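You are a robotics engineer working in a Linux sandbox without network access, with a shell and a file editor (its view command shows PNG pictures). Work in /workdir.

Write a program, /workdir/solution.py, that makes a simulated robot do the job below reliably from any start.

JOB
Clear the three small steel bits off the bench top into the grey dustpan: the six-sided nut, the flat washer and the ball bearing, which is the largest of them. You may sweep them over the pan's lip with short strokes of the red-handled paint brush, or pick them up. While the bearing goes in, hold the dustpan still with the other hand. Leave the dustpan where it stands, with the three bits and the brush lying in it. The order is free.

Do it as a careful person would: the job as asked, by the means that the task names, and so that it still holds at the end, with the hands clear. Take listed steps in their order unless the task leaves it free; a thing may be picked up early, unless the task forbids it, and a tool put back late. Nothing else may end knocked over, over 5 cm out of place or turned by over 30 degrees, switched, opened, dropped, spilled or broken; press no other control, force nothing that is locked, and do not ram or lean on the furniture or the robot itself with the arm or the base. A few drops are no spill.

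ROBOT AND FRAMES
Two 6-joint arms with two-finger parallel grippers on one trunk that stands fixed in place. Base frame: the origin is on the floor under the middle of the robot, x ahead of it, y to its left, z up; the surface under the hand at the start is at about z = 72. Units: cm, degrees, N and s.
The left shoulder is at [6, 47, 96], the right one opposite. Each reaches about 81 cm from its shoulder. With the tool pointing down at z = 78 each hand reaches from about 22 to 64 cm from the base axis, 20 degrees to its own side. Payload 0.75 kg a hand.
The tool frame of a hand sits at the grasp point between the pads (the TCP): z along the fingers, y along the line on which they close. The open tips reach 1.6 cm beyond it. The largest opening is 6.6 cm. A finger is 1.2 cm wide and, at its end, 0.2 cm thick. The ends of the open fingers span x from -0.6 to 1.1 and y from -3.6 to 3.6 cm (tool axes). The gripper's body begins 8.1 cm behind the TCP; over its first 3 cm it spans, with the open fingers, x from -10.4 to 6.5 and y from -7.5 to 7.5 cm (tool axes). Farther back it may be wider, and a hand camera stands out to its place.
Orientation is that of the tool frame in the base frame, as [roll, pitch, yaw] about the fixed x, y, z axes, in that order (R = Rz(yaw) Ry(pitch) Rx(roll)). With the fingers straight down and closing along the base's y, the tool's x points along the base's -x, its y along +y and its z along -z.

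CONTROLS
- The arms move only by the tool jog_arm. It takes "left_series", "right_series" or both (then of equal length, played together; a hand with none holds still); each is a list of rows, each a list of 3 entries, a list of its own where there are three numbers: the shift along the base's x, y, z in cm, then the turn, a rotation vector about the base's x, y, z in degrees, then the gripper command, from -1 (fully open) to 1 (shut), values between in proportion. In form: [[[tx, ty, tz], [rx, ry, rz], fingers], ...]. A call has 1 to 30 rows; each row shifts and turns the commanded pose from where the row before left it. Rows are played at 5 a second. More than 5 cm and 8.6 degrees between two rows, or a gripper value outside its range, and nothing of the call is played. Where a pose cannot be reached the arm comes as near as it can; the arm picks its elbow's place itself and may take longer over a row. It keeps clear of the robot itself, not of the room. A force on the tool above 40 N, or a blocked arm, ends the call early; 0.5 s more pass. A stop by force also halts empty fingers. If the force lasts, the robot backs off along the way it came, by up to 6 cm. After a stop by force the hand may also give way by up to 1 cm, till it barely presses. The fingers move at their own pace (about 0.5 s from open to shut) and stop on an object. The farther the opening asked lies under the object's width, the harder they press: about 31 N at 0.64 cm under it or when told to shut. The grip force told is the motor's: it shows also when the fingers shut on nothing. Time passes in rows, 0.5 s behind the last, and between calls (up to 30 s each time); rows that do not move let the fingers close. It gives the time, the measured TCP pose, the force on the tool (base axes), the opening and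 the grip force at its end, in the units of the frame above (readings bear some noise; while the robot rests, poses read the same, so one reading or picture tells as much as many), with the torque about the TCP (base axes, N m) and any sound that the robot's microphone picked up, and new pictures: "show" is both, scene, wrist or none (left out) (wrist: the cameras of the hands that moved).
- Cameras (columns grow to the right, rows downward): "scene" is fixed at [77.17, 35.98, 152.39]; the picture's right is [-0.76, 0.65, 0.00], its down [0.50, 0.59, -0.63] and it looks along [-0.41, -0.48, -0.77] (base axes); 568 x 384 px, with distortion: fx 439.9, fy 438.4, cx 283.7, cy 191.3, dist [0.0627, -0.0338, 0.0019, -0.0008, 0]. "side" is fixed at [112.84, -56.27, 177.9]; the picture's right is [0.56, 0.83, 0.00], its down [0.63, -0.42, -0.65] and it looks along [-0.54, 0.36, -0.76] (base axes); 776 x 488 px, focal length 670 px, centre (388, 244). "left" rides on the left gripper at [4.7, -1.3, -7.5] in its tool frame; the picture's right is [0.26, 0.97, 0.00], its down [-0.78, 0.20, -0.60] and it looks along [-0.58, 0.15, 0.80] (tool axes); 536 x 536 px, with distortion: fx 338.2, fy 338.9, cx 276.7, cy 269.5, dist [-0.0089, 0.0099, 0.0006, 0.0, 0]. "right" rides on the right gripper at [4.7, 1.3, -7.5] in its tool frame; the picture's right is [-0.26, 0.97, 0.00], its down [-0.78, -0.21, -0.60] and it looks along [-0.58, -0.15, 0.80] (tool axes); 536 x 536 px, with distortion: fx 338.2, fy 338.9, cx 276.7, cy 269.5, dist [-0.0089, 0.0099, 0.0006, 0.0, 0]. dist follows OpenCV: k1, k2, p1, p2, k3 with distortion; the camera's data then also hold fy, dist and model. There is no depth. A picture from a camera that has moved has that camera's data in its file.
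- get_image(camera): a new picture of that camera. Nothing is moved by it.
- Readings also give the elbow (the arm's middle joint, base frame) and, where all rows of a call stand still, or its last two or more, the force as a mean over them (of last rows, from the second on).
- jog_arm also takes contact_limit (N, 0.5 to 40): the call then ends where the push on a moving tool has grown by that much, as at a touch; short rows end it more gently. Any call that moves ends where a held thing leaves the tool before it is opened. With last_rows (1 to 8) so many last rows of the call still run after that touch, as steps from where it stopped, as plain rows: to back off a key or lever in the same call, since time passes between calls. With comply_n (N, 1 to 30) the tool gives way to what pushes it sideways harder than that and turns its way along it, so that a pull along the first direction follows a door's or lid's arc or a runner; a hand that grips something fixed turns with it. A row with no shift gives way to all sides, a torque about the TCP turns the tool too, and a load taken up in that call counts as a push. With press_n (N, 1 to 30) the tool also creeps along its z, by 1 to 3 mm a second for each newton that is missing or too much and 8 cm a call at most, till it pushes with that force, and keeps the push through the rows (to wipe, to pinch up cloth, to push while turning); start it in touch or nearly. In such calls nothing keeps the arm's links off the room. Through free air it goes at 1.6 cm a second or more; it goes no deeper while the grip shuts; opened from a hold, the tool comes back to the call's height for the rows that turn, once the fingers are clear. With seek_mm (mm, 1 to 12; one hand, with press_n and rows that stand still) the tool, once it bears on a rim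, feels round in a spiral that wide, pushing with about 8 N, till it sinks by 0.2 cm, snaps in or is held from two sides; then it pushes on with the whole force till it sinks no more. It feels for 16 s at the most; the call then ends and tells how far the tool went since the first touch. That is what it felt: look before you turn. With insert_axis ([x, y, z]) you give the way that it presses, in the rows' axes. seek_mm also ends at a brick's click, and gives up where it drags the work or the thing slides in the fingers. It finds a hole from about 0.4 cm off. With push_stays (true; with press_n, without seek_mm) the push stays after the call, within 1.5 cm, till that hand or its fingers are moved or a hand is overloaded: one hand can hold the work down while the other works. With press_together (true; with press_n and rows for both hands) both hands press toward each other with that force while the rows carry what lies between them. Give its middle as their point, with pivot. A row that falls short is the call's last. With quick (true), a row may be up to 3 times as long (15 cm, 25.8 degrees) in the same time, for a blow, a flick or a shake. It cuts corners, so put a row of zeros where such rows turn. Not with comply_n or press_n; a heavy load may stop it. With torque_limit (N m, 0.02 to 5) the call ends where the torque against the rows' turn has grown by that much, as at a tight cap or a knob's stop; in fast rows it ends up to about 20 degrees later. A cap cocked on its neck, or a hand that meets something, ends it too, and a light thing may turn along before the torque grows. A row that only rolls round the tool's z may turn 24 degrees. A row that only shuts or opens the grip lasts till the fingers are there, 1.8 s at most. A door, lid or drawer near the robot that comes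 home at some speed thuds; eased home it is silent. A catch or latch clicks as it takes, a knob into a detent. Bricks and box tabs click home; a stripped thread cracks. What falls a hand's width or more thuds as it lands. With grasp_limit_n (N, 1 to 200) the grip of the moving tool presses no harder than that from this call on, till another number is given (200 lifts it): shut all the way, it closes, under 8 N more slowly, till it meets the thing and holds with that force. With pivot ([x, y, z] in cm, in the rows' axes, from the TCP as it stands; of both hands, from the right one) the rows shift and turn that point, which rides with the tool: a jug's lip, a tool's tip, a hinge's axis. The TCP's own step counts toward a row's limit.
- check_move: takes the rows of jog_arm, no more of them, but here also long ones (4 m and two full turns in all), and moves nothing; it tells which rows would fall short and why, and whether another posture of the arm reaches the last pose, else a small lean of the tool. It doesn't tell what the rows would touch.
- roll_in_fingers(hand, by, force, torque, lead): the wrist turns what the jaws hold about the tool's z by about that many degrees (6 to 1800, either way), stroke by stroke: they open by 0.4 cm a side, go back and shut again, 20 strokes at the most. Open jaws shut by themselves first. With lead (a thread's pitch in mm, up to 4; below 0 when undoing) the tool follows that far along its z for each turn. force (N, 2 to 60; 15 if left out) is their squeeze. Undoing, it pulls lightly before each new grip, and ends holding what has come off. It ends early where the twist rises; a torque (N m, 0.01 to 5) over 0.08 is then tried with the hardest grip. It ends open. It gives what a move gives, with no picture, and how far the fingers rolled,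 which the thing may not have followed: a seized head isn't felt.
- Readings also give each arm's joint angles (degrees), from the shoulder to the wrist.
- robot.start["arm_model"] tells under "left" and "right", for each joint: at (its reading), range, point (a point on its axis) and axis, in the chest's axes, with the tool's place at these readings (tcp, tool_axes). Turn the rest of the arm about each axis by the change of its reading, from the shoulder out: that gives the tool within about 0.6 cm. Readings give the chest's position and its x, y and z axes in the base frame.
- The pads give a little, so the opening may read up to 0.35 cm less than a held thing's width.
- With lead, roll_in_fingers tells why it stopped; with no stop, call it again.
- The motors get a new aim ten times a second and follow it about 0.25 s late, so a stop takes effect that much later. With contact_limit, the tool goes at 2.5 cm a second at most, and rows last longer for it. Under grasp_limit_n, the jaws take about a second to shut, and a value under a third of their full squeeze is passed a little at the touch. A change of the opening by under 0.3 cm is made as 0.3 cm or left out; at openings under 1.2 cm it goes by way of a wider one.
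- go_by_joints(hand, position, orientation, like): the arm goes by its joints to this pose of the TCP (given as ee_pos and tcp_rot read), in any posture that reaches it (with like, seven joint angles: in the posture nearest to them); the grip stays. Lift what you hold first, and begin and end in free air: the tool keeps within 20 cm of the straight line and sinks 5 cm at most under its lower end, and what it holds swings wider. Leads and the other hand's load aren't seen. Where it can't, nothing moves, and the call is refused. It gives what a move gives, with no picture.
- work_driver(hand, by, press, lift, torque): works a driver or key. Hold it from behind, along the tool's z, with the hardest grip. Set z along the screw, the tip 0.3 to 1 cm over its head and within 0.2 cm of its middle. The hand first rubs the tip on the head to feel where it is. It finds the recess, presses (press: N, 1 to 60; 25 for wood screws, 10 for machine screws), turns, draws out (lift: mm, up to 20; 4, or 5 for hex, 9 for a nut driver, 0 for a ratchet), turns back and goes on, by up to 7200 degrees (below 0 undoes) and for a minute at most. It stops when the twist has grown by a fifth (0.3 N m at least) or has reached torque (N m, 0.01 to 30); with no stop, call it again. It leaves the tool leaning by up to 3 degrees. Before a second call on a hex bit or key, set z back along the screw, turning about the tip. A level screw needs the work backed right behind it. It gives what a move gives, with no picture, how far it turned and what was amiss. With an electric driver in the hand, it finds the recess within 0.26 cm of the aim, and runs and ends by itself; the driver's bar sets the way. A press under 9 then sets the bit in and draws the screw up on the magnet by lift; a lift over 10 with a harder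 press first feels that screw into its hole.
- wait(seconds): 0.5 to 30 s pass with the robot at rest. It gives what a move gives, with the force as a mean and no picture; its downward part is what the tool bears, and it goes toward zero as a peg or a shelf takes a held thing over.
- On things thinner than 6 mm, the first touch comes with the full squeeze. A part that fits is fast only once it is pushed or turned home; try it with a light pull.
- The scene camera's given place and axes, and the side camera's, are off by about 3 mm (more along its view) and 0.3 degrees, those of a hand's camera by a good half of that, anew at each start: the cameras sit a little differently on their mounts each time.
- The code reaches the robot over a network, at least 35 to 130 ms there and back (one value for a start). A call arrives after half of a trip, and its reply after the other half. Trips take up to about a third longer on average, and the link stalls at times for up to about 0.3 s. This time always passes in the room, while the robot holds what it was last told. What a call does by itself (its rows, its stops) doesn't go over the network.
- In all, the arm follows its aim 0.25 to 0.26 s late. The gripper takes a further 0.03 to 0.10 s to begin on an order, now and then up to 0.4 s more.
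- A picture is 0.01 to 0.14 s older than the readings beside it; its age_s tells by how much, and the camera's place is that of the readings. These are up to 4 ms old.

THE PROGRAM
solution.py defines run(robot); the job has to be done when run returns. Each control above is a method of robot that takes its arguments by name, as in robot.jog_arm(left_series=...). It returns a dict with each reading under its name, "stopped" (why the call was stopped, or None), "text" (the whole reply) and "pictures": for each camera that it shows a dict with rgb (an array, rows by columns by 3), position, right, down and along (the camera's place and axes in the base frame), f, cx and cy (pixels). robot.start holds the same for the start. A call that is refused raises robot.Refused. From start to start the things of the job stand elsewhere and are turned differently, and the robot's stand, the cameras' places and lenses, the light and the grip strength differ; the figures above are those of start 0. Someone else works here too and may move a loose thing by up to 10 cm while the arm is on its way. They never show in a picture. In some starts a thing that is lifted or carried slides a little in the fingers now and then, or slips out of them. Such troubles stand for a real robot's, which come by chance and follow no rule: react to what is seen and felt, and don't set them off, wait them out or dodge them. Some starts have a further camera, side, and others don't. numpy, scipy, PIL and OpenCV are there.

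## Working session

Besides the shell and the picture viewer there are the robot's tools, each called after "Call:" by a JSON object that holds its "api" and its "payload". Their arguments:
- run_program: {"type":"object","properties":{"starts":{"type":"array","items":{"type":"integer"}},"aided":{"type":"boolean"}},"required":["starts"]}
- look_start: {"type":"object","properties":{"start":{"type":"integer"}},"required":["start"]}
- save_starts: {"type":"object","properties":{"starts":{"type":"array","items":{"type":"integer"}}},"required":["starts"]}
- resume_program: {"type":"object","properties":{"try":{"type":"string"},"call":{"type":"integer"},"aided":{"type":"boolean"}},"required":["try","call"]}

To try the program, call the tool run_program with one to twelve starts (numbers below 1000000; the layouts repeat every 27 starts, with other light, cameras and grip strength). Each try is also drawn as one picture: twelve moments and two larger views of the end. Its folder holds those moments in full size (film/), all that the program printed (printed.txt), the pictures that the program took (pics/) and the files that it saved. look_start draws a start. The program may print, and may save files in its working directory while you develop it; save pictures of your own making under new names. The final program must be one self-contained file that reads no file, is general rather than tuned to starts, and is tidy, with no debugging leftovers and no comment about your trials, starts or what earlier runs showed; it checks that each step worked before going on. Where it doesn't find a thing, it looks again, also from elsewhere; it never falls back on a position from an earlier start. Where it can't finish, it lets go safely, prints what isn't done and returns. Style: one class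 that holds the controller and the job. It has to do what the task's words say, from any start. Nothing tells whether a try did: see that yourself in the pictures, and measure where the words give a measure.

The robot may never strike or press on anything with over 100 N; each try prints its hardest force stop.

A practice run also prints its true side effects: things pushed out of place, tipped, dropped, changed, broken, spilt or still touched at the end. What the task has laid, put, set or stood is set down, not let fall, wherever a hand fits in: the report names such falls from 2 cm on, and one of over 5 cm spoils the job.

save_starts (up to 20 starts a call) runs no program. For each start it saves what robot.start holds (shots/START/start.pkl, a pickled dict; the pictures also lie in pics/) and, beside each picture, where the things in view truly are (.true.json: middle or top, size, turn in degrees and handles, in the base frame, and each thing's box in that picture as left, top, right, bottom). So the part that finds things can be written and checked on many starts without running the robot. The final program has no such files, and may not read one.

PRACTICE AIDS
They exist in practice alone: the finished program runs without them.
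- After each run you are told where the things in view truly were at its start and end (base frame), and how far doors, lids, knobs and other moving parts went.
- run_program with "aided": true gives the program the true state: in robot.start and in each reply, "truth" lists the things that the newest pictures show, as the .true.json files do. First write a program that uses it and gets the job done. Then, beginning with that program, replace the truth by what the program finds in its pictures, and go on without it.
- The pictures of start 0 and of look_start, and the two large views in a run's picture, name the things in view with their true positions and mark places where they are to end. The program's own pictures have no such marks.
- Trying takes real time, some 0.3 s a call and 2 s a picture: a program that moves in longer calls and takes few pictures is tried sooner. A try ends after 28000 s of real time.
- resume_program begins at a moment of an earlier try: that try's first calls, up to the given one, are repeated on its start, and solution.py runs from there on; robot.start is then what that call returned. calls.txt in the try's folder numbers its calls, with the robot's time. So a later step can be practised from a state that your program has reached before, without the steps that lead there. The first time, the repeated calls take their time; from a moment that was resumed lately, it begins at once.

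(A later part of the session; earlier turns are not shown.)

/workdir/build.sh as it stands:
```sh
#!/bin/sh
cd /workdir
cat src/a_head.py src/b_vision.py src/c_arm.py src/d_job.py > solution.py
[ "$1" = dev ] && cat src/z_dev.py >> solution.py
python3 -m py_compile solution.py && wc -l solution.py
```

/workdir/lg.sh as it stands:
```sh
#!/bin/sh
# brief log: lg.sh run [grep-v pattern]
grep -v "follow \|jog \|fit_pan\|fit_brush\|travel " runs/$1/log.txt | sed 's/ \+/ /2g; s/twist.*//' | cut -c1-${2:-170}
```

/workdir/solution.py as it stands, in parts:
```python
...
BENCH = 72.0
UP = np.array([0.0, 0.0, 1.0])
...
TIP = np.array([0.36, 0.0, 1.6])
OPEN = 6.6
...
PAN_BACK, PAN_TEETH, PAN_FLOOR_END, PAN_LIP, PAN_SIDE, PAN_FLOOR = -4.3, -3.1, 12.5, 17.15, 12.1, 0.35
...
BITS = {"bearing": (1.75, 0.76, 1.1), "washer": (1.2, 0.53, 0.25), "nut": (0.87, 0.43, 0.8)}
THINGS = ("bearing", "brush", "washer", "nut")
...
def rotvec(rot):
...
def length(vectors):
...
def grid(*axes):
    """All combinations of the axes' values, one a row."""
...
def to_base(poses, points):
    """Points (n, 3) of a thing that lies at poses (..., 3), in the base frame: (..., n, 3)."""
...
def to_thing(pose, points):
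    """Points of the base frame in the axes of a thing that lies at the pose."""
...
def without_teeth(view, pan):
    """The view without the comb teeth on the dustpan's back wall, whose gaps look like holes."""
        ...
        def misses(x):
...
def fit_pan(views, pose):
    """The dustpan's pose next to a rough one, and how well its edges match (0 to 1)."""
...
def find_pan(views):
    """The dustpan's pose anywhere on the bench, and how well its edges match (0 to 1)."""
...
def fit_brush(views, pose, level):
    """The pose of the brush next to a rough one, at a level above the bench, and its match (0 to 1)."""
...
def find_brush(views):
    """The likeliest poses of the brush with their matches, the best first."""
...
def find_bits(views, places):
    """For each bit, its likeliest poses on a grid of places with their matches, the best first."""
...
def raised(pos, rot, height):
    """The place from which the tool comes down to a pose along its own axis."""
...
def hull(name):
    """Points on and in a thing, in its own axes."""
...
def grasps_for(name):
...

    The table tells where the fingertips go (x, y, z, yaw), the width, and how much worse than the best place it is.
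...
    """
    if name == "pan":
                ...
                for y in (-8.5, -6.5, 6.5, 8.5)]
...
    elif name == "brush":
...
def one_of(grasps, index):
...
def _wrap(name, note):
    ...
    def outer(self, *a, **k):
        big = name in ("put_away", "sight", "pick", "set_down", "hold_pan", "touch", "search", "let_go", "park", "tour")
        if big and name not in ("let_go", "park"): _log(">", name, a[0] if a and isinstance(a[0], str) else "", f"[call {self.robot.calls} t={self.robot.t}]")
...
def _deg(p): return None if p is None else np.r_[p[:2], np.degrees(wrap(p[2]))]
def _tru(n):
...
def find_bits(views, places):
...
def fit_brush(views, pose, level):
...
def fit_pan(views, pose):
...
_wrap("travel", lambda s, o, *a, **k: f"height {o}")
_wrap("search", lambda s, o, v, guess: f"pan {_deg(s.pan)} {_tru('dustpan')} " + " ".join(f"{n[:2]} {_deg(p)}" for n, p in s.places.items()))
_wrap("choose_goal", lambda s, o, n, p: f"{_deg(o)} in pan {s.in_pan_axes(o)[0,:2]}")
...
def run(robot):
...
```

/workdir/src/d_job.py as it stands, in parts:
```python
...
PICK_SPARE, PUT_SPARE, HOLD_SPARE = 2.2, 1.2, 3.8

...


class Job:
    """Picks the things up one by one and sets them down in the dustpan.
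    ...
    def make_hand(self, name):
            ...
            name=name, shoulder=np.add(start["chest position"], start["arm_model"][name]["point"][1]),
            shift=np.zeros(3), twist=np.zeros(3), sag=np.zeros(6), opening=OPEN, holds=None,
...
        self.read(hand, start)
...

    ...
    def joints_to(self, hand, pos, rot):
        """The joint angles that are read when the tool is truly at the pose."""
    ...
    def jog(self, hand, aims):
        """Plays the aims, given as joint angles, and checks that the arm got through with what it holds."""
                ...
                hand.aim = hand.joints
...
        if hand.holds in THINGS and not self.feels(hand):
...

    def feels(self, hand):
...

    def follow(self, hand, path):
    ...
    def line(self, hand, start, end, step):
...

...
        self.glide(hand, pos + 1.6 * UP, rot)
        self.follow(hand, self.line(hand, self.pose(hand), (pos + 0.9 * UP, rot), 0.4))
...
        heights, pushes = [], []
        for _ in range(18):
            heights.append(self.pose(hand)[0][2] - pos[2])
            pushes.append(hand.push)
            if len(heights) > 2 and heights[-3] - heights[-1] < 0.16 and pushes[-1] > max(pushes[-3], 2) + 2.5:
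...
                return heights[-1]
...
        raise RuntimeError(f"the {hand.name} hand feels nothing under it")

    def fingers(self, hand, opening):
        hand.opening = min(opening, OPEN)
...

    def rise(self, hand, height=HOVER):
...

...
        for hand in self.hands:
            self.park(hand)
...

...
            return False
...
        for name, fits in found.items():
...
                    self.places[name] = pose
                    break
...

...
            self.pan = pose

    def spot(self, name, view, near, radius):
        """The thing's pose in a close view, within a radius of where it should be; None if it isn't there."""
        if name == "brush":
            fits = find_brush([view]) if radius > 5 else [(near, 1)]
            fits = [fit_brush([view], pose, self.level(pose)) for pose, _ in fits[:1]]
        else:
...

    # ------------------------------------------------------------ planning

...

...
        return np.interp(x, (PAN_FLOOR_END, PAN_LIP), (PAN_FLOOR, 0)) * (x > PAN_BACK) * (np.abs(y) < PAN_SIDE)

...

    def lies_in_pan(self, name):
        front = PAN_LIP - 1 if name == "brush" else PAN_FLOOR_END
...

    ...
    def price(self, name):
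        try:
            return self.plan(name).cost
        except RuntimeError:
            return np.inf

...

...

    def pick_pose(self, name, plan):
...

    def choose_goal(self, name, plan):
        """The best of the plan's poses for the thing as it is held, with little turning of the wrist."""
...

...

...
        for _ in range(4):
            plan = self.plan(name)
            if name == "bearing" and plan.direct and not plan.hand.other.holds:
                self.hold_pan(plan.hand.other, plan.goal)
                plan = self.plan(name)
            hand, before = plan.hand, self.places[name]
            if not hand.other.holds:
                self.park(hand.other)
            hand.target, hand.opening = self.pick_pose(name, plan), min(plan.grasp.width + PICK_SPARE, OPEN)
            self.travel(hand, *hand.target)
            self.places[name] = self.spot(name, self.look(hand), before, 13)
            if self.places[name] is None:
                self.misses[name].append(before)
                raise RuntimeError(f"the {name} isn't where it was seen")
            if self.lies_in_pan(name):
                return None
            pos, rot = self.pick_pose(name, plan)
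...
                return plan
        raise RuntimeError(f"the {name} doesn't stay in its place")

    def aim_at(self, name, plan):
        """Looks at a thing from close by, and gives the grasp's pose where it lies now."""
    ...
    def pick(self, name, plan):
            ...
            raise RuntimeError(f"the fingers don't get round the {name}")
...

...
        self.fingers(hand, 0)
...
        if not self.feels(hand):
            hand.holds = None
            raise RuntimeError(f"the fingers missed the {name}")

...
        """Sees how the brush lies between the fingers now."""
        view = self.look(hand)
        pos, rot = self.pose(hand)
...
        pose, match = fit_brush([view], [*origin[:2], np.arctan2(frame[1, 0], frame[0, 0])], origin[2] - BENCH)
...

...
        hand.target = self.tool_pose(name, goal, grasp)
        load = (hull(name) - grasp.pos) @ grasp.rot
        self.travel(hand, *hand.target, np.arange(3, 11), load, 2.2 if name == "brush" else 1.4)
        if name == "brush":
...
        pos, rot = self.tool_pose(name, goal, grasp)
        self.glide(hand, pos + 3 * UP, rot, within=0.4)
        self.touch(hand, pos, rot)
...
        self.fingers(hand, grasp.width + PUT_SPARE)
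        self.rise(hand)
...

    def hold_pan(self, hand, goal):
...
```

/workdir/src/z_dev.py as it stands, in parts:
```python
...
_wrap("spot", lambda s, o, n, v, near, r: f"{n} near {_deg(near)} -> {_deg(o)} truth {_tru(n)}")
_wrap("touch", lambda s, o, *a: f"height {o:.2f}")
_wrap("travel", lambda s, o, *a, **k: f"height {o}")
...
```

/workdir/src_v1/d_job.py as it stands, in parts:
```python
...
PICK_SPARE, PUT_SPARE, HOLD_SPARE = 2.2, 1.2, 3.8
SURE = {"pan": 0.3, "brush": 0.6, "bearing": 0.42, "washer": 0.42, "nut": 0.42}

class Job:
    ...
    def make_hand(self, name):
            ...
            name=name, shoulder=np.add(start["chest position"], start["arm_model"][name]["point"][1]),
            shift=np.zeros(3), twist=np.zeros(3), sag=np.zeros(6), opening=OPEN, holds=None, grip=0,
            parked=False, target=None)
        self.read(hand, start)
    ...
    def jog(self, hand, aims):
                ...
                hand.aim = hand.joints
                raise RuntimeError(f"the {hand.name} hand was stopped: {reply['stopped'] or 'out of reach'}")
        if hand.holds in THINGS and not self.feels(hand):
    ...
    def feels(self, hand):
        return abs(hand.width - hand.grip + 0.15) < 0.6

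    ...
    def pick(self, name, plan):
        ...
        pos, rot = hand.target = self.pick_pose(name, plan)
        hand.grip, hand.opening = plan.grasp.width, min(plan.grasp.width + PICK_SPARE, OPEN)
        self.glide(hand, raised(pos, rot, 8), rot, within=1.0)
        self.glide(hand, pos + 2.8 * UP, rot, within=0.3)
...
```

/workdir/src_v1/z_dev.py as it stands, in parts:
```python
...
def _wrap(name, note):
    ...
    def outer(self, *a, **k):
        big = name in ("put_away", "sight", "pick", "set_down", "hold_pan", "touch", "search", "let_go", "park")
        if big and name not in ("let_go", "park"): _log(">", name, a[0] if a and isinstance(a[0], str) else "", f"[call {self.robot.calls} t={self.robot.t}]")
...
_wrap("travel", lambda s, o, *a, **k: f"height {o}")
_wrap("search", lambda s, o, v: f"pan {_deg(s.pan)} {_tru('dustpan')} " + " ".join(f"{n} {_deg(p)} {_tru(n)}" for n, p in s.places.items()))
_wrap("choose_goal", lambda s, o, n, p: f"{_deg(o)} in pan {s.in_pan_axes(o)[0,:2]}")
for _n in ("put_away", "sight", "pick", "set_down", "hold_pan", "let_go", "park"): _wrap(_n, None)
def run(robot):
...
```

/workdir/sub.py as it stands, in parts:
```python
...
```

```bash
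cd /workdir && grep -n "def order\|def price\|brush_goal" src/d_job.py | head && python3 - <<'EOF'
from sub import *
sub(C,'''        table, yaws, depth = handle + sides + back, (0, np.pi), 2.2''',
'''        floor = [(PAN_FLOOR_END, y, PAN_FLOOR, yaw, 0, 25) for y in (-8, 8) for yaw in np.arange(4) * np.pi / 4]
        table, yaws, depth = handle + sides + back + floor, (0, np.pi), 2.2''')
sub(C,'''and how much worse than the best place it is.
''','''and how much worse than the best place it is.
    With no width, the fingertips don't grip but press down.
''')
sub(D,'''SURE = {"pan": 0.3, "brush": 0.6, "bearing": 0.42, "washer": 0.42, "nut": 0.42}''',
'''
# The match that a thing needs where it is expected, and the match that it needs anywhere else.
LIKELY = {"pan": 0.3, "brush": 0.6, **dict.fromkeys(BITS, 0.45)}
CLEAR = {"pan": 0.38, "brush": 0.8, **dict.fromkeys(BITS, 0.53)}''')
sub(D,'''            parked=False, target=None)''','''            parked=False, target=None, grasp=None, source=None)''')
sub(D,'''        return abs(hand.width - hand.grip + 0.15) < 0.6''','''        return max(hand.grip - (1.2 if hand.holds == "pan" else 0.75), 0.1) < hand.width < hand.grip + 0.45''')
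between(D,'    def touch(self','    def fingers(self','''    def touch(self, hand, pos, rot, ease=0.3):
        """Steps down to a pose till the hand rests on something, and eases off. Gives its height above the pose."""
        self.glide(hand, pos + 1.6 * UP, rot)
        self.follow(hand, self.line(hand, self.pose(hand), (pos + 0.9 * UP, rot), 0.4))
        down = self.joints_to(hand, pos - 0.5 * UP, rot) - self.joints_to(hand, pos + 0.5 * UP, rot)
        heights, pushes = [], []
        for _ in range(18):
            heights.append(self.pose(hand)[0][2] - pos[2])
            pushes.append(hand.push)
            if len(heights) > 2 and heights[-3] - heights[-1] < 0.16 and pushes[-1] > max(pushes[-3], 2) + 2.5:
                self.jog(hand, [hand.aim - ease * down])
                return heights[-1]
            self.jog(hand, [hand.aim + 0.2 * down])
        raise RuntimeError(f"the {hand.name} hand feels nothing under it")

''')
between(D,'    def search(self','    # ------------------------------------------------------------ planning','''    def look_round(self, views=()):
        """Takes the hands out of the way and looks for everything, from close by too if something is missing."""
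        for hand in self.hands:
            self.park(hand)
        views = [*views, *self.survey()]
        if not self.search(views, guess=False):
            self.search(views + self.tour(), guess=True)

    def search(self, views, guess):
        """Takes the places at which things show clearly, or guesses the unknown ones. Tells if all are known."""
        self.follow_pan(views)
        if self.pan is None:
            return False
        places = self.ground(np.arange(16, 78, 0.1), np.arange(-50, 62, 0.1))
        found = {**find_bits([without_teeth(view, self.pan) for view in views], places), "brush": find_brush(views)}
        for name, fits in found.items():
            for pose, match in fits:
                reached = min(length(pose[:2] - hand.shoulder[:2]) for hand in self.hands) < 76
                fresh = all(length(pose[:2] - miss[:2]) > 1.5 for miss in self.misses[name][-3:])
                if reached and (match > CLEAR[name] or guess and fresh and self.places[name] is None):
                    self.places[name] = pose
                    break
        return all(place is not None for place in self.places.values())

    def follow_pan(self, views):
        """Finds where the dustpan stands now. What lies in it has gone along."""
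        pose, match = (None, 0) if self.pan is None else fit_pan(views, self.pan)
        if match < CLEAR["pan"]:
            pose, match = max((pose, match), find_pan(views), key=lambda fit: fit[1])
        if match > LIKELY["pan"]:
            for name in filter(self.lies_in_pan, THINGS):
                place = self.places[name]
                self.places[name] = np.r_[to_base(pose, self.in_pan_axes(place))[0, :2], place[2] + pose[2] - self.pan[2]]
            self.pan = pose

    def spot(self, name, view, near, radius):
        """The thing's pose in a close view, within a radius of where it should be; None if it isn't there."""
        if name == "brush":
            fits = find_brush([view]) if radius > 5 else [(near, 1)]
            fits = [fit_brush([view], pose, self.level(pose)) for pose, _ in fits[:1]]
        else:
            steps = np.arange(-radius - 3, radius + 3, 0.06)
            fits = find_bits([without_teeth(view, self.pan)], self.ground(near[0] + steps, near[1] + steps))[name]
        for pose, match in fits:
            off = length(pose[:2] - near[:2])
            # Steel stands out less against the dustpan's grey floor than against the bench.
            if off < radius and match > (LIKELY if off < 2 else CLEAR)[name] - 0.17 * (self.level(pose) > 0):
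                return pose
        return None

''')
between(D,'    def level(self','    def lies_in_pan','''    def level(self, places):
        """The height above the bench of what things at the places lie on."""
        x, y, _ = np.moveaxis(to_thing(self.pan, places), -1, 0)
        return np.interp(x, (PAN_FLOOR_END, PAN_LIP), (PAN_FLOOR, 0)) * (x > PAN_BACK) * (np.abs(y) < PAN_SIDE)

    def ground(self, xs, ys):
        """A grid of places on the bench or on the dustpan's floor."""
        places = grid(xs, ys, [BENCH]).reshape(len(xs), len(ys), 3)
        return places + self.level(places)[..., None] * UP

''')
between(D,'    def pick_pose(self','    def choose_goal','''    def pick_place(self, name, plan):
        place = self.places[name]
        return place if name == "brush" else np.r_[place[:2], plan.yaw]

    def pick_pose(self, name, plan):
        return self.tool_pose(name, self.pick_place(name, plan), plan.grasp)

''')
between(D,'    def sight(self','    def aim_at','''    def sight(self, name):
        """Brings a hand over a thing and sees it there. Gives the plan, or None if the thing lies in the pan."""
        for _ in range(4):
            plan = self.plan(name)
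            if name == "bearing" and plan.direct and not plan.hand.other.holds:
                self.hold_pan(plan.hand.other, plan.goal)
                plan = self.plan(name)
            hand, before = plan.hand, self.places[name]
            if not hand.other.holds:
                self.park(hand.other)
            hand.target, hand.opening = self.pick_pose(name, plan), min(plan.grasp.width + PICK_SPARE, OPEN)
            self.travel(hand, *hand.target)
            self.places[name] = self.spot(name, self.look(hand), before, 13)
            if self.places[name] is None:
                self.misses[name].append(before)
                raise RuntimeError(f"the {name} isn't where it was seen")
            if self.lies_in_pan(name):
                return None
            pos, rot = self.pick_pose(name, plan)
            near = length(pos - hand.target[0]) < 2.5 and length(rotvec(rot @ hand.target[1].T)) < 0.3
            if near and np.isfinite(self.rate(hand, name, self.pick_place(name, plan)[None], plan.grasp, PICK_SPARE)):
                return plan
        raise RuntimeError(f"the {name} doesn't stay in its place")

''')
between(D,'''        self.fingers(hand, 0)
        if not self.feels(hand):
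            raise RuntimeError(f"the fingers missed the {name}")''',None,'''        self.grip(hand, name, plan.grasp)
        hand.source = self.pick_place(name, plan)

    def grip(self, hand, name, grasp):
        self.fingers(hand, 0)
        hand.holds, hand.grasp = name, grasp
        if not self.feels(hand):
            hand.holds = None
            raise RuntimeError(f"the fingers missed the {name}")

    def measure_grasp(self, hand):
        """Sees how the brush lies between the fingers now."""
        view = self.look(hand)
        pos, rot = self.pose(hand)
        frame = rot @ hand.grasp.rot.T
        origin = pos - frame @ hand.grasp.pos
        pose, match = fit_brush([view], [*origin[:2], np.arctan2(frame[1, 0], frame[0, 0])], origin[2] - BENCH)
        if match > LIKELY["brush"]:
            hand.grasp.pos = np.r_[to_thing(pose, pos)[:2], hand.grasp.pos[2]]

    def set_down(self, hand, goal):
        """Carries what the hand holds to a pose, as low as it can, lets go of it at the touch and looks at it."""
        name, grasp = hand.holds, hand.grasp
        hand.target = self.tool_pose(name, goal, grasp)
        load = (hull(name) - grasp.pos) @ grasp.rot
        self.travel(hand, *hand.target, np.arange(3, 11), load, 2.2 if name == "brush" else 1.4)
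        if name == "brush":
            self.measure_grasp(hand)
        pos, rot = self.tool_pose(name, goal, grasp)
        self.glide(hand, pos + 3 * UP, rot, within=0.4)
        self.touch(hand, pos, rot)
        hand.holds, self.places[name] = None, goal
        self.fingers(hand, grasp.width + PUT_SPARE)
        self.rise(hand)
        seen = self.spot(name, self.look(hand), goal, 6)
        if seen is None:
            raise RuntimeError(f"the {name} doesn't show where it was set down")
        self.places[name] = seen

    def hold_pan(self, hand, goal):
        """Grips the dustpan, or presses on its floor, out of the way of the hand that will go to the goal."""
        self.park(hand.other)
        grasps, cost = self.rate_holds(hand, goal[None])
        grasp = one_of(grasps, cost.argmin())
        hand.target, hand.opening = self.tool_pose("pan", self.pan, grasp), grasp.width + HOLD_SPARE
        self.travel(hand, *hand.target)
        pose, match = fit_pan([self.look(hand)], self.pan)
        pos, rot = self.tool_pose("pan", pose if match > LIKELY["pan"] else self.pan, grasp)
        self.glide(hand, raised(pos, rot, 3.5), rot, within=0.4)
        if grasp.width:
            self.glide(hand, pos, rot)
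            self.grip(hand, "pan", grasp)
        else:
            self.touch(hand, pos, rot, ease=0)
            hand.holds = "pan"

    def let_go(self, hand):
        """Puts back what the hand holds, opens it and lifts it clear. Looks where a thing that slipped has got to."""
        if hand.holds in THINGS and self.feels(hand):
            self.set_down(hand, hand.source)
        name, hand.holds = hand.holds, None
        pos, rot = self.pose(hand)
        if name in THINGS:
            self.places[name] = None
        if hand.opening == 0:
            self.fingers(hand, hand.width + 2.4)
        self.rise(hand)
        if name in THINGS:
            self.places[name] = self.spot(name, self.look(hand), (pos + rot @ TIP) * [1, 1, 0], 13)

    def put_away(self, name):
        if self.places[name] is None:
            self.look_round()
        if self.places[name] is None:
            raise RuntimeError(f"the {name} isn't in sight")
        plan = None if self.lies_in_pan(name) else self.sight(name)
        if plan is not None:
            self.pick(name, plan)
            self.set_down(plan.hand, self.choose_goal(name, plan))

    def attempt(self, step, *arguments):
        """Runs a step and tells whether it worked."""
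        try:
            step(*arguments)
        except (RuntimeError, self.robot.Refused) as setback:
            print(f"Setback: {setback}.")
            return False
        return True

    def clear(self, name):
        """Tries till the thing lies in the dustpan, in another way after each setback."""
        for _ in range(6):
            if self.lies_in_pan(name):
                return
            worked = self.attempt(self.put_away, name)
            if not worked:
                self.failed += [(hand, hand.target) for hand in self.hands if hand.target and not hand.parked]
            for hand in sorted(self.hands, key=lambda hand: hand.holds == "pan"):
                self.attempt(self.let_go, hand)
            if not worked and self.lies_in_pan(name):
                self.attempt(self.look_round)

    def run(self):
        self.attempt(self.look_round, self.survey(self.robot.start["pictures"]))
        if self.pan is None:
            print("Nothing is done: the dustpan isn't in sight.")
            return
        for _ in range(2):
            for name in self.order():
                self.clear(name)
            self.attempt(self.look_round)
            missing = [name for name in THINGS if not self.lies_in_pan(name)]
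            if not missing:
                print("The bits and the brush lie in the dustpan.")
                return
        print("Not in the dustpan: " + ", ".join(missing) + ".")


def run(robot):
    Job(robot).run()
''')
sub(D,"        hand.grip, hand.opening = plan.grasp.width, min(plan.grasp.width + PICK_SPARE, OPEN)\n","")
sub(D,'''        return max(hand.grip - (1.2 if hand.holds == "pan" else 0.75), 0.1) < hand.width < hand.grip + 0.45''',
'''        """Whether the fingers stand as far apart as they should on what they hold."""
        least = 0.1 if hand.holds == "pan" else hand.grasp.width - 0.75
        return least < hand.width < hand.grasp.width + 0.45''')
sub(D,"holds=None, grip=0,","holds=None,")
sub(D,'''raise RuntimeError(f"the {hand.name} hand was stopped: {reply['stopped'] or 'out of reach'}")''','''raise RuntimeError(f"the {hand.name} hand's move ended early ({reply['stopped'] or 'out of reach'})")''')
sub(Z,'''_wrap("search", lambda s, o, v: f"pan''','''_wrap("search", lambda s, o, v, guess: f"pan''')
sub(Z,'''f"{n} {_deg(p)} {_tru(n)}" for n''','''f"{n[:2]} {_deg(p)}" for n''')
sub(Z,'''for _n in ("put_away", "sight", "pick", "set_down", "hold_pan", "let_go", "park"): _wrap(_n, None)''','''for _n in ("put_away", "sight", "pick", "set_down", "hold_pan", "let_go", "park", "tour"): _wrap(_n, None)
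_wrap("grip", lambda s, o, h, n, g: f"{n} {g.pos} tilt {np.degrees(np.arccos(-g.rot[2,2])):.0f} w {h.width}")''')
sub(Z,'''"search", "let_go", "park")''','''"search", "let_go", "park", "tour")''')
EOF
./build.sh dev && python3 -m pyflakes solution.py 2>/dev/null | head; python3 t_plan.py "[16,8]"
```

```text
25:        self.pan = self.brush_goal = None
342:        if name != "brush" and self.brush_goal is not None and not self.lies_in_pan("brush"):
343:            gap = cKDTree(to_base(self.brush_goal, hull("brush"))[:, :2]).query(poses[:, :2])[0] - BITS[name][0]
404:    def price(self, name):
410:    def order(self):
417:                self.places["brush"] = self.brush_goal = self.plan("brush").goal
1336 solution.py
16  hold[13.5 12.1]t25a78 |be l c1 t0 a42,64 [ 9.3 -7.2] |br r c28 t-5 a64,65 [34.  4.]RELAY-92 |br l c17 t0 a66,76 [7. 1.]-128 |wa l c7 t25 a62,71 [5.7 8.4] |nu l c5 t0 a38,66 [10.5 -2.4] 9s
8  hold[-3.7 -9. ]t25a73 |be l c2 t-5 a42,66 [0.9 4.8] |br r c31 t0 a67,59 [ 34. -10.]RELAY-95 |br l c21 t25 a68,77 [8. 0.]-83 |wa l c4 t15 a63,69 [ 2.1 -1.2] |nu l c6 t5 a52,68 [2.1 9.6] 9s
```

```bash
cd /workdir && python3 - <<'EOF'
from sub import *
between(D,'    def order(self','    def pick_place','''    def order(self):
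        """Keeps a place in the pan for the brush. It goes in before the bearing if it's more in the way outside."""
        lying = self.places["brush"]
        for _ in range(2):
            if not self.lies_in_pan("brush") and np.isfinite(self.price("brush")):
                self.places["brush"] = self.brush_goal = self.plan("brush").goal
        after = self.price("bearing")
        self.places["brush"] = lying
        return THINGS if self.price("bearing") <= after + 3 else (THINGS[1], THINGS[0], *THINGS[2:])

''')
sub(D,'''            return self.plan(name).cost
''','''            return np.inf if self.places[name] is None else self.plan(name).cost
''')
EOF
./build.sh dev
```

```text
1334 solution.py
```

Call:
{"api": "run_program", "payload": {"starts": [43,62,45,46,40,60], "aided": true}}

```text
start 43: the program ran to its end; ended at 45 s after 20 calls; force stops 0; side effects: dustpan is still touched; picture: runs/008_start43/film.png
truly, at the start (base frame, cm): nut middle [37.1, 38.1, 72.4], turned -82.0 degrees; dustpan middle [59.9, 11.6, 75.2], turned 172.0 degrees; washer middle [49.1, 47.8, 72.1], turned 173.0 degrees; spare bearing middle [41.9, 40.9, 72.5], turned -16.0 degrees; paint brush middle [49.3, -12.4, 72.8], turned -16.0 degrees; burnt copper hank middle [57.5, -25.9, 72.9], turned -55.0 degrees; burnt copper hank middle [58.6, -31.6, 72.9], turned -160.0 degrees; copper scrap tray middle [60.5, -30.2, 73.7], turned -88.0 degrees; burnt copper hank middle [62.9, -28.0, 72.9], turned -102.0 degrees
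truly, at the end (base frame, cm): nut middle [37.1, 38.1, 72.4], turned -82.0 degrees; dustpan middle [60.0, 11.6, 75.2], turned 172.0 degrees; washer middle [49.1, 47.8, 72.1], turned 173.0 degrees; spare bearing middle [41.9, 40.9, 72.5], turned -16.0 degrees; paint brush middle [49.3, -12.4, 72.8], turned -16.0 degrees; burnt copper hank middle [57.5, -25.9, 72.9], turned -55.0 degrees; burnt copper hank middle [62.9, -28.0, 72.9], turned -102.0 degrees; copper scrap tray middle [60.5, -30.2, 73.7], turned -88.0 degrees; burnt copper hank middle [58.6, -31.6, 72.9], turned -160.0 degrees; burnt copper hank middle [62.6, -35.2, 72.9], turned -32.0 degrees; varnish tin middle [89.5, -4.2, 76.2], turned -110.0 degrees; varnish tin lid middle [89.5, -4.2, 80.7], turned -110.0 degrees
truly, parts that move: parts drawer slides from 0 (shut) to 320 (open) mm: 0 at the start, 0 to 0 on the way, 0 at the end
 recent call last):
  File "solution.py", line 1329, in run
    Job(spy).run()
    ~~~~~~~~~~~~^^
  File "solution.py", line 1227, in run
    self.clear(name)
    ~~~~~~~~~~^^^^^^
  File "solution.py", line 1212, in clear
    worked = self.attempt(self.put_away, name)
  File "solution.py", line 1201, in attempt
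    step(*arguments)
    ~~~~^^^^^^^^^^^^
  File "solution.py", line 1272, in outer
    out = inner(self, *a, **k)
  File "solution.py", line 1193, in put_away
    plan = None if self.lies_in_pan(name) else self.sight(name)
                                               ~~~~~~~~~~^^^^^^
  File "solution.py", line 1272, in outer
    out = inner(self, *a, **k)
  File "solution.py", line 1076, in sight
    self.hold_pan(plan.hand.other, plan.goal)
    ~~~~~~~~~~~~~^^^^^^^^^^^^^^^^^^^^^^^^^^^^
  File "solution.py", line 1272, in outer
    out = inner(self, *a, **k)
  File "solution.py", line 1171, in hold_pan
    self.touch(hand, pos, rot, ease=0)
    ~~~~~~~~~~^^^^^^^^^^^^^^^^^^^^^^^^
  File "solution.py", line 1278, in outer
    text = note and note(self, out, *a, **k)
                    ~~~~^^^^^^^^^^^^^^^^^^^^
TypeError: <lambda>() got an unexpected keyword argument 'ease'

calls 20 pictures 5 t 45.1

start 62: the program ran to its end; ended at 415 s after 289 calls; force stops 0; side effects: none; picture: runs/008_start62/film.png
truly, at the start (base frame, cm): nut middle [44.8, 27.8, 72.4], turned 1.0 degrees; dustpan middle [51.1, 11.5, 75.2], turned -5.0 degrees; washer middle [52.8, 39.6, 72.1], turned 34.0 degrees; spare bearing middle [42.5, 34.6, 72.5], turned -19.0 degrees; paint brush middle [43.7, -11.6, 72.8], turned 176.0 degrees
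truly, at the end (base frame, cm): nut middle [54.3, 10.3, 72.8], turned 161.0 degrees; dustpan middle [51.3, 11.6, 75.2], turned -5.0 degrees; washer middle [54.8, 17.9, 72.5], turned -39.0 degrees; spare bearing middle [52.3, 15.8, 72.9], turned -4.0 degrees; paint brush middle [60.2, 11.0, 73.2], turned -84.0 degrees; burnt copper hank middle [57.5, -30.8, 72.9], turned -55.0 degrees; burnt copper hank middle [58.6, -36.5, 72.9], turned -160.0 degrees; copper scrap tray middle [60.5, -35.1, 73.7], turned -88.0 degrees; burnt copper hank middle [62.6, -40.1, 72.9], turned -32.0 degrees; burnt copper hank middle [62.9, -32.9, 72.9], turned -102.0 degrees; parts drawer middle [46.0, -28.7, 58.6], slid to 0.0 (shut 0.0, open 32.0)
truly, parts that move: parts drawer slides from 0 (shut) to 320 (open) mm: 0 at the start, 0 to 0 on the way, 0 at the end; tape drawer slides from 0 (shut) to 320 (open) mm: 0 at the start, 0 to 0 on the way, 0 at the end; tool drawer slides from 0 (shut) to 320 (open) mm: 0 at the start, 0 to 0 on the way, 0 at the end; kitchen scale tare button slides from 0 (shut) to 2 (open) mm: -0 at the start, -0 to -0 on the way, -0 at the end; pliers handle turns from 0 (shut) to 32 (open) degrees: -0 at the start, -0 to -0 on the way, -0 at the end
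Setback: the right hand's move ended early (stopped in row 7 (right hand): the held thing left the tool; the commanded pose is now the measured one).
Setback: the washer isn't under the hand any more.
Setback: the left hand's move ended early (stopped in row 19 (left hand): the held thing left the tool; the commanded pose is now the measured one).
Setback: the washer isn't under the hand any more.
Setback: the washer isn't under the hand any more.
The bits and the brush lie in the dustpan.
calls 289 pictures 59 t 413.8

start 45: the program ran to its end; ended at 277 s after 223 calls; force stops 0; side effects: none; picture: runs/008_start45/film.png
truly, at the start (base frame, cm): nut middle [48.7, 25.1, 72.4], turned -25.0 degrees; dustpan middle [43.6, -2.0, 75.2], turned -87.0 degrees; washer middle [40.9, 23.9, 72.1], turned -23.0 degrees; spare bearing middle [23.5, 23.2, 72.5], turned 54.0 degrees; paint brush middle [48.7, -28.0, 72.8], turned -3.0 degrees; tape drawer middle [41.0, 15.6, 58.6], slid to 0.0 (shut 0.0, open 32.0)
truly, at the end (base frame, cm): nut middle [36.2, -2.3, 72.7], turned 93.0 degrees; dustpan middle [43.6, -2.2, 75.2], turned -88.0 degrees; washer middle [41.7, -2.7, 72.5], turned 108.0 degrees; spare bearing middle [36.6, -5.9, 72.9], turned 25.0 degrees; paint brush middle [42.7, -9.4, 73.3], turned 34.0 degrees; burnt copper hank middle [52.5, -41.4, 72.9], turned -55.0 degrees; burnt copper hank middle [53.6, -47.1, 72.9], turned -160.0 degrees; copper scrap tray middle [55.5, -45.7, 73.7], turned -88.0 degrees; burnt copper hank middle [57.9, -43.5, 72.9], turned -102.0 degrees; burnt copper hank middle [57.6, -50.7, 72.9], turned -32.0 degrees; taped screwdriver middle [70.6, 53.2, 72.9], turned 21.0 degrees
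truly, parts that move: tape drawer slides from 0 (shut) to 320 (open) mm: 0 at the start, 0 to 0 on the way, 0 at the end; parts drawer slides from 0 (shut) to 320 (open) mm: 0 at the start, 0 to 0 on the way, 0 at the end; kitchen scale tare button slides from 0 (shut) to 2 (open) mm: -0 at the start, -0 to -0 on the way, -0 at the end; pliers handle turns from 0 (shut) to 32 (open) degrees: -0 at the start, -0 to -0 on the way, -0 at the end
The bits and the brush lie in the dustpan.
calls 223 pictures 31 t 275.6

start 46: the program ran to its end; ended at 228 s after 176 calls; force stops 0; side effects: none; picture: runs/008_start46/film.png
truly, at the start (base frame, cm): nut middle [22.1, 24.3, 72.4], turned -140.0 degrees; dustpan middle [47.4, -5.4, 75.2], turned -172.0 degrees; washer middle [44.8, 14.5, 72.1], turned -169.0 degrees; spare bearing middle [28.5, 30.0, 72.5], turned -46.0 degrees; paint brush middle [41.3, -26.0, 72.8], turned 0.0 degrees
truly, at the end (base frame, cm): nut middle [41.3, -0.2, 72.8], turned 51.0 degrees; dustpan middle [47.4, -5.3, 75.2], turned -172.0 degrees; washer middle [37.2, -3.5, 72.6], turned -134.0 degrees; spare bearing middle [37.9, 1.1, 73.0], turned 73.0 degrees; paint brush middle [42.4, -6.4, 73.2], turned -112.0 degrees; burnt copper hank middle [41.8, -44.7, 72.9], turned -55.0 degrees; burnt copper hank middle [42.9, -50.4, 72.9], turned -160.0 degrees; copper scrap tray middle [44.8, -49.0, 73.7], turned -88.0 degrees; burnt copper hank middle [47.2, -46.8, 72.9], turned -102.0 degrees; burnt copper hank middle [46.9, -54.0, 72.9], turned -32.0 degrees; kitchen scale tare button middle [59.7, -55.0, 73.9], slid to -0.0 (shut 0.0, open 0.2); taped screwdriver middle [70.6, 53.2, 72.9], turned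 21.0 degrees; kitchen scale middle [68.3, -49.5, 72.9], turned -90.0 degrees
truly, parts that move: kitchen scale tare button slides from 0 (shut) to 2 (open) mm: -0 at the start, -0 to -0 on the way, -0 at the end; pliers handle turns from 0 (shut) to 32 (open) degrees: -0 at the start, -0 to -0 on the way, -0 at the end; tape drawer slides from 0 (shut) to 320 (open) mm: 0 at the start, 0 to 0 on the way, 0 at the end
The bits and the brush lie in the dustpan.
calls 176 pictures 26 t 226.8

start 40: the program ran to its end; ended at 328 s after 245 calls; force stops 0; side effects: none; picture: runs/008_start40/film.png
truly, at the start (base frame, cm): nut middle [38.5, 38.8, 72.4], turned -81.0 degrees; dustpan middle [54.4, 7.6, 75.2], turned 18.0 degrees; washer middle [48.5, 31.1, 72.1], turned -137.0 degrees; spare bearing middle [38.4, 44.9, 72.5], turned -107.0 degrees; paint brush middle [64.2, -20.6, 72.8], turned 152.0 degrees
truly, at the end (base frame, cm): nut middle [54.5, 8.7, 72.7], turned 36.0 degrees; dustpan middle [54.4, 7.6, 75.2], turned 36.0 degrees; washer middle [48.2, 15.6, 72.5], turned -177.0 degrees; spare bearing middle [53.8, 13.2, 72.9], turned 127.0 degrees; paint brush middle [58.2, 9.2, 73.2], turned -84.0 degrees; burnt copper hank middle [52.5, -34.1, 72.9], turned -55.0 degrees; burnt copper hank middle [53.6, -39.8, 72.9], turned -160.0 degrees; copper scrap tray middle [55.5, -38.4, 73.7], turned -88.0 degrees; burnt copper hank middle [57.6, -43.4, 72.9], turned -32.0 degrees; burnt copper hank middle [57.9, -36.2, 72.9], turned -102.0 degrees; taped screwdriver middle [70.6, 53.2, 72.9], turned 21.0 degrees; kitchen scale tare button middle [70.4, -44.4, 73.9], slid to -0.0 (shut 0.0, open 0.2)
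truly, parts that move: kitchen scale tare button slides from 0 (shut) to 2 (open) mm: -0 at the start, -0 to -0 on the way, -0 at the end; pliers handle turns from 0 (shut) to 32 (open) degrees: -0 at the start, -0 to -0 on the way, -0 at the end
Setback: the nut isn't under the hand any more.
The bits and the brush lie in the dustpan.
calls 245 pictures 36 t 327.6

start 60: the program ran to its end; ended at 296 s after 210 calls; force stops 0; side effects: none; picture: runs/008_start60/film.png
truly, at the start (base frame, cm): nut middle [28.7, 21.9, 72.4], turned 68.0 degrees; dustpan middle [51.6, 1.8, 75.2], turned 12.0 degrees; washer middle [47.6, 26.0, 72.1], turned -8.0 degrees; spare bearing middle [39.4, 32.8, 72.5], turned -136.0 degrees; paint brush middle [60.7, -23.0, 72.8], turned 170.0 degrees
truly, at the end (base frame, cm): nut middle [55.3, 5.4, 72.8], turned -128.0 degrees; dustpan middle [51.7, 1.3, 75.2], turned 12.0 degrees; washer middle [51.5, 8.0, 72.5], turned -154.0 degrees; spare bearing middle [54.9, 9.9, 72.9], turned 5.0 degrees; paint brush middle [59.1, 2.6, 73.3], turned -114.0 degrees; burnt copper hank middle [52.5, -38.4, 72.9], turned -55.0 degrees; burnt copper hank middle [53.6, -44.1, 72.9], turned -160.0 degrees; copper scrap tray middle [55.5, -42.7, 73.7], turned -88.0 degrees; burnt copper hank middle [57.9, -40.5, 72.9], turned -102.0 degrees; burnt copper hank middle [57.6, -47.7, 72.9], turned -32.0 degrees; taped screwdriver middle [70.6, 53.2, 72.9], turned 21.0 degrees
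truly, parts that move: pliers handle turns from 0 (shut) to 32 (open) degrees: -0 at the start, -0 to -0 on the way, -0 at the end; kitchen scale tare button slides from 0 (shut) to 2 (open) mm: -0 at the start, -0 to -0 on the way, -0 at the end
Setback: the brush isn't where it was seen.
The bits and the brush lie in the dustpan.
calls 210 pictures 33 t 294.8
```

```bash
cd /workdir; sed -i 's/_wrap("touch", lambda s, o, \*a: /_wrap("touch", lambda s, o, *a, **k: /' src/z_dev.py && python3 - <<'EOF'
import pickle
V=pickle.load(open('runs/008_start40/views.pkl','rb'))
print([(i,v['truth']['dustpan']['yaw']) for i,v in enumerate(V)])
EOF
./lg.sh 008_start40 150 | grep -v "> touch\|bits " | sed -n 1,75p
```

```text
[(0, 18.0), (1, 18.0), (2, 18.0), (3, 18.0), (4, 18.0), (5, 18.0), (6, 18.0), (7, 18.0), (8, 18.0), (9, 18.0), (10, 18.0), (11, 18.0), (12, 18.0), (13, 18.0), (14, 18.0), (15, 18.0), (16, 18.0), (17, 18.0), (18, 35.0), (19, 32.0), (20, 32.0), (21, 32.0), (22, 32.0), (23, 35.0), (24, 35.0), (25, 35.0), (26, 35.0), (27, 35.0), (28, 35.0), (29, 35.0), (30, 35.0), (31, 36.0), (32, 36.0), (33, 36.0)]
look #0 l z109.9 reg shift [-0.43 0.91 -0.13] 
look #1 r z101.1 reg shift [-0.33 1.98 -0.41] 
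look #2 l z97.3 reg shift [-0.27 0.74 -0.03] 
look #3 r z98.1 reg shift [-0.23 1.56 -0.52] 
> search [call 6 t=6.4]
search pan [53.9 8.5 17.99] ([54.4, 7.6, 75.2], 18.0, 0) be [38.1 45.7 0. ] br [ 63.92 -19.65 152.01] wa [48.1 31.9 0. ] nu [38.2 39.6 0. ]
plan brush right cost 39.1 direct False tilt 25 w4.8 yaw 152 goal [-24.74 1.2 ]
plan brush right cost 39.1 direct False tilt 25 w4.8 yaw 152 goal [-24.74 1.2 ]
plan brush left cost 14.3 direct True tilt 30 w2.1 yaw 260 goal [8. 0.]
plan brush left cost 14.3 direct True tilt 30 w2.1 yaw 260 goal [8. 0.]
plan bearing left cost 8.1 direct True tilt 15 w3.5 yaw 320 goal [3.3 4.8]
plan bearing left cost 8.9 direct True tilt 15 w3.5 yaw 320 goal [2.1 4.8]
> put_away bearing [call 6 t=6.4]
  > sight bearing [call 6 t=6.4]
    plan bearing left cost 8.9 direct True tilt 15 w3.5 yaw 320 goal [2.1 4.8]
    > hold_pan [call 6 t=6.4]
      look #4 r z88.2 reg shift [-0.39 1.91 0.04] 
      fingers r 0.0 -> 2.14 at [39.66 3.9 76.85] F[12.9, 18.4, 0.6] 32.5
      grip pan [-14.96 0. 5.01] tilt 20 w 2.14
    plan bearing left cost 5.3 direct True tilt 10 w3.5 yaw 330 goal [2.1 4.8]
    look #5 l z84.7 reg shift [-0.25 0.65 -0.22] 
    spot bearing near [38.1 45.7 0. ] -> [38.18 45.72 0. ] truth ([38.4, 44.9, 72.5], -107.0, 0)
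  > pick bearing [call 15 t=47.1]
    look #6 l z76.5 - shift [-0.25 0.65 -0.22] 
    spot bearing near [38.18 45.72 0. ] -> [38.16 45.7 0. ] truth ([38.4, 44.9, 72.5], -107.0, 0)
    touch height -0.07
    look #7 l z73.8 - shift [-0.25 0.65 -0.16] 
    spot bearing near [38.16 45.7 0. ] -> [38.26 45.74 0. ] truth ([38.4, 44.9, 72.5], -107.0, 0)
    touch height 0.01
    look #8 l z73.8 - shift [-0.25 0.65 -0.17] 
    spot bearing near [38.26 45.74 0. ] -> [38.24 45.72 0. ] truth ([38.4, 44.9, 72.5], -107.0, 0)
    fingers l 0.0 -> 3.31 at [38.79 45.47 73.58] F[-11.1, 1.5, 7.6] 33.1
    grip bearing [0.53 0. 1.59] tilt 10 w 3.31
  choose_goal [ 54.41 13.71 177.99] in pan [2.1 4.8]
  > set_down [call 42 t=70.7]
    touch height -0.17
    fingers l 4.7 -> 4.67 at [54.23 13.43 73.8 ] F[-8.9, 5.9, 0.5] 0.1
    look #9 l z84.2 reg shift [-0.72 1.15 -0.06] 
    spot bearing near [ 54.41 13.71 177.99] -> [54.83 14.13 0. ] truth ([54.9, 12.9, 72.9], 104.0, 0)
  fingers r 4.5 -> 4.54 at [39.52 3.82 76.88] F[-2.4, -3.5, 0.1] 0.2
> put_away brush [call 68 t=104.5]
  > sight brush [call 68 t=104.5]
    plan brush right cost 42.0 direct False tilt 25 w4.8 yaw 152 goal [-24.12 3.1 ]
    look #10 r z85.7 reg shift [-0.52 1.87 0.31] 
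    spot brush near [ 63.92 -19.65 152.01] -> [ 63.8 -19.65 151.43] truth ([64.2, -20.6, 72.8], 152.0, 0)
  > pick brush [call 71 t=114.9]
    look #11 r z75.9 - shift [-0.52 1.87 0.31] 
    spot brush near [ 63.8 -19.65 151.43] -> [ 63.7 -19.6 151.89] truth ([64.2, -20.6, 72.8], 152.0, 0)
    touch height 0.02
    look #12 r z73.2 - shift [-0.52 1.87 0.29] 
    spot brush near [ 63.7 -19.6 151.89] -> [ 63.7 -19.65 152.69] truth ([64.2, -20.6, 72.8], 152.0, 0)
    fingers r 0.0 -> 4.99 at [ 59.97 -17.83 73.49] F[-0.8, -0.9, 5.8] 33.0
    grip brush [3.98 0. 1.5 ] tilt 25 w 4.99
  choose_goal [ 30. -10. -80.] in pan [-28.45 -10.21]
  > set_down [call 86 t=128.7]
    look #13 r z76.9 - shift [-0.52 1.87 0.29] 
    touch height 0.71
    fingers r 6.0 -> 5.98 at [ 31.16 -13.79 74.21] F[-7.0, -4.3, 10.9] 0.0
    look #14 r z84.5 reg shift [-0.65 1.41 -0.58] 
    spot brush near [ 30. -10. -80.] -> [ 29.85 -9.95 -78.11] truth ([30.2, -11.4, 72.8], -80.0, 0)
> put_away brush [call 105 t=158.1]
  > sight brush [call 105 t=158.1]
    plan brush left cost 18.2 direct True tilt 30 w2.1 yaw -78 goal [8. 0.]
    look #15 l z84.2 reg shift [-0.12 1.51 0.17] 
    spot brush near [ 29.85 -9.95 -78.11] -> [ 29.89 -10.03 -80.46] truth ([30.2, -11.4, 72.8], -80.0, 0)
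  > pick brush [call 108 t=165.6]
    look #16 l z75.9 - shift [-0.12 1.51 0.17] 
    spot brush near [ 29.89 -10.03 -80.46] -> [ 29.79 -10.13 -80.97] truth ([30.2, -11.4, 72.8], -80.0, 0)
    touch height -0.19
    look #17 l z73.1 - shift [-0.12 1.51 0.36] 
    spot brush near [ 29.79 -10.13 -80.97] -> [ 29.79 -10.28 -80.97] truth ([30.2, -11.4, 72.8], -80.0, 0)
    fingers l 0.0 -> 2.46 at [29.09 -6.09 73.44] F[-3.6, 8.9, 4.7] 32.9
    grip brush [-4.09 0. 1.44] tilt 30 w 2.46
  choose_goal [ 61.51 10.97 -72.01] in pan [8. 0.]
  > set_down [call 125 t=181.1]
```

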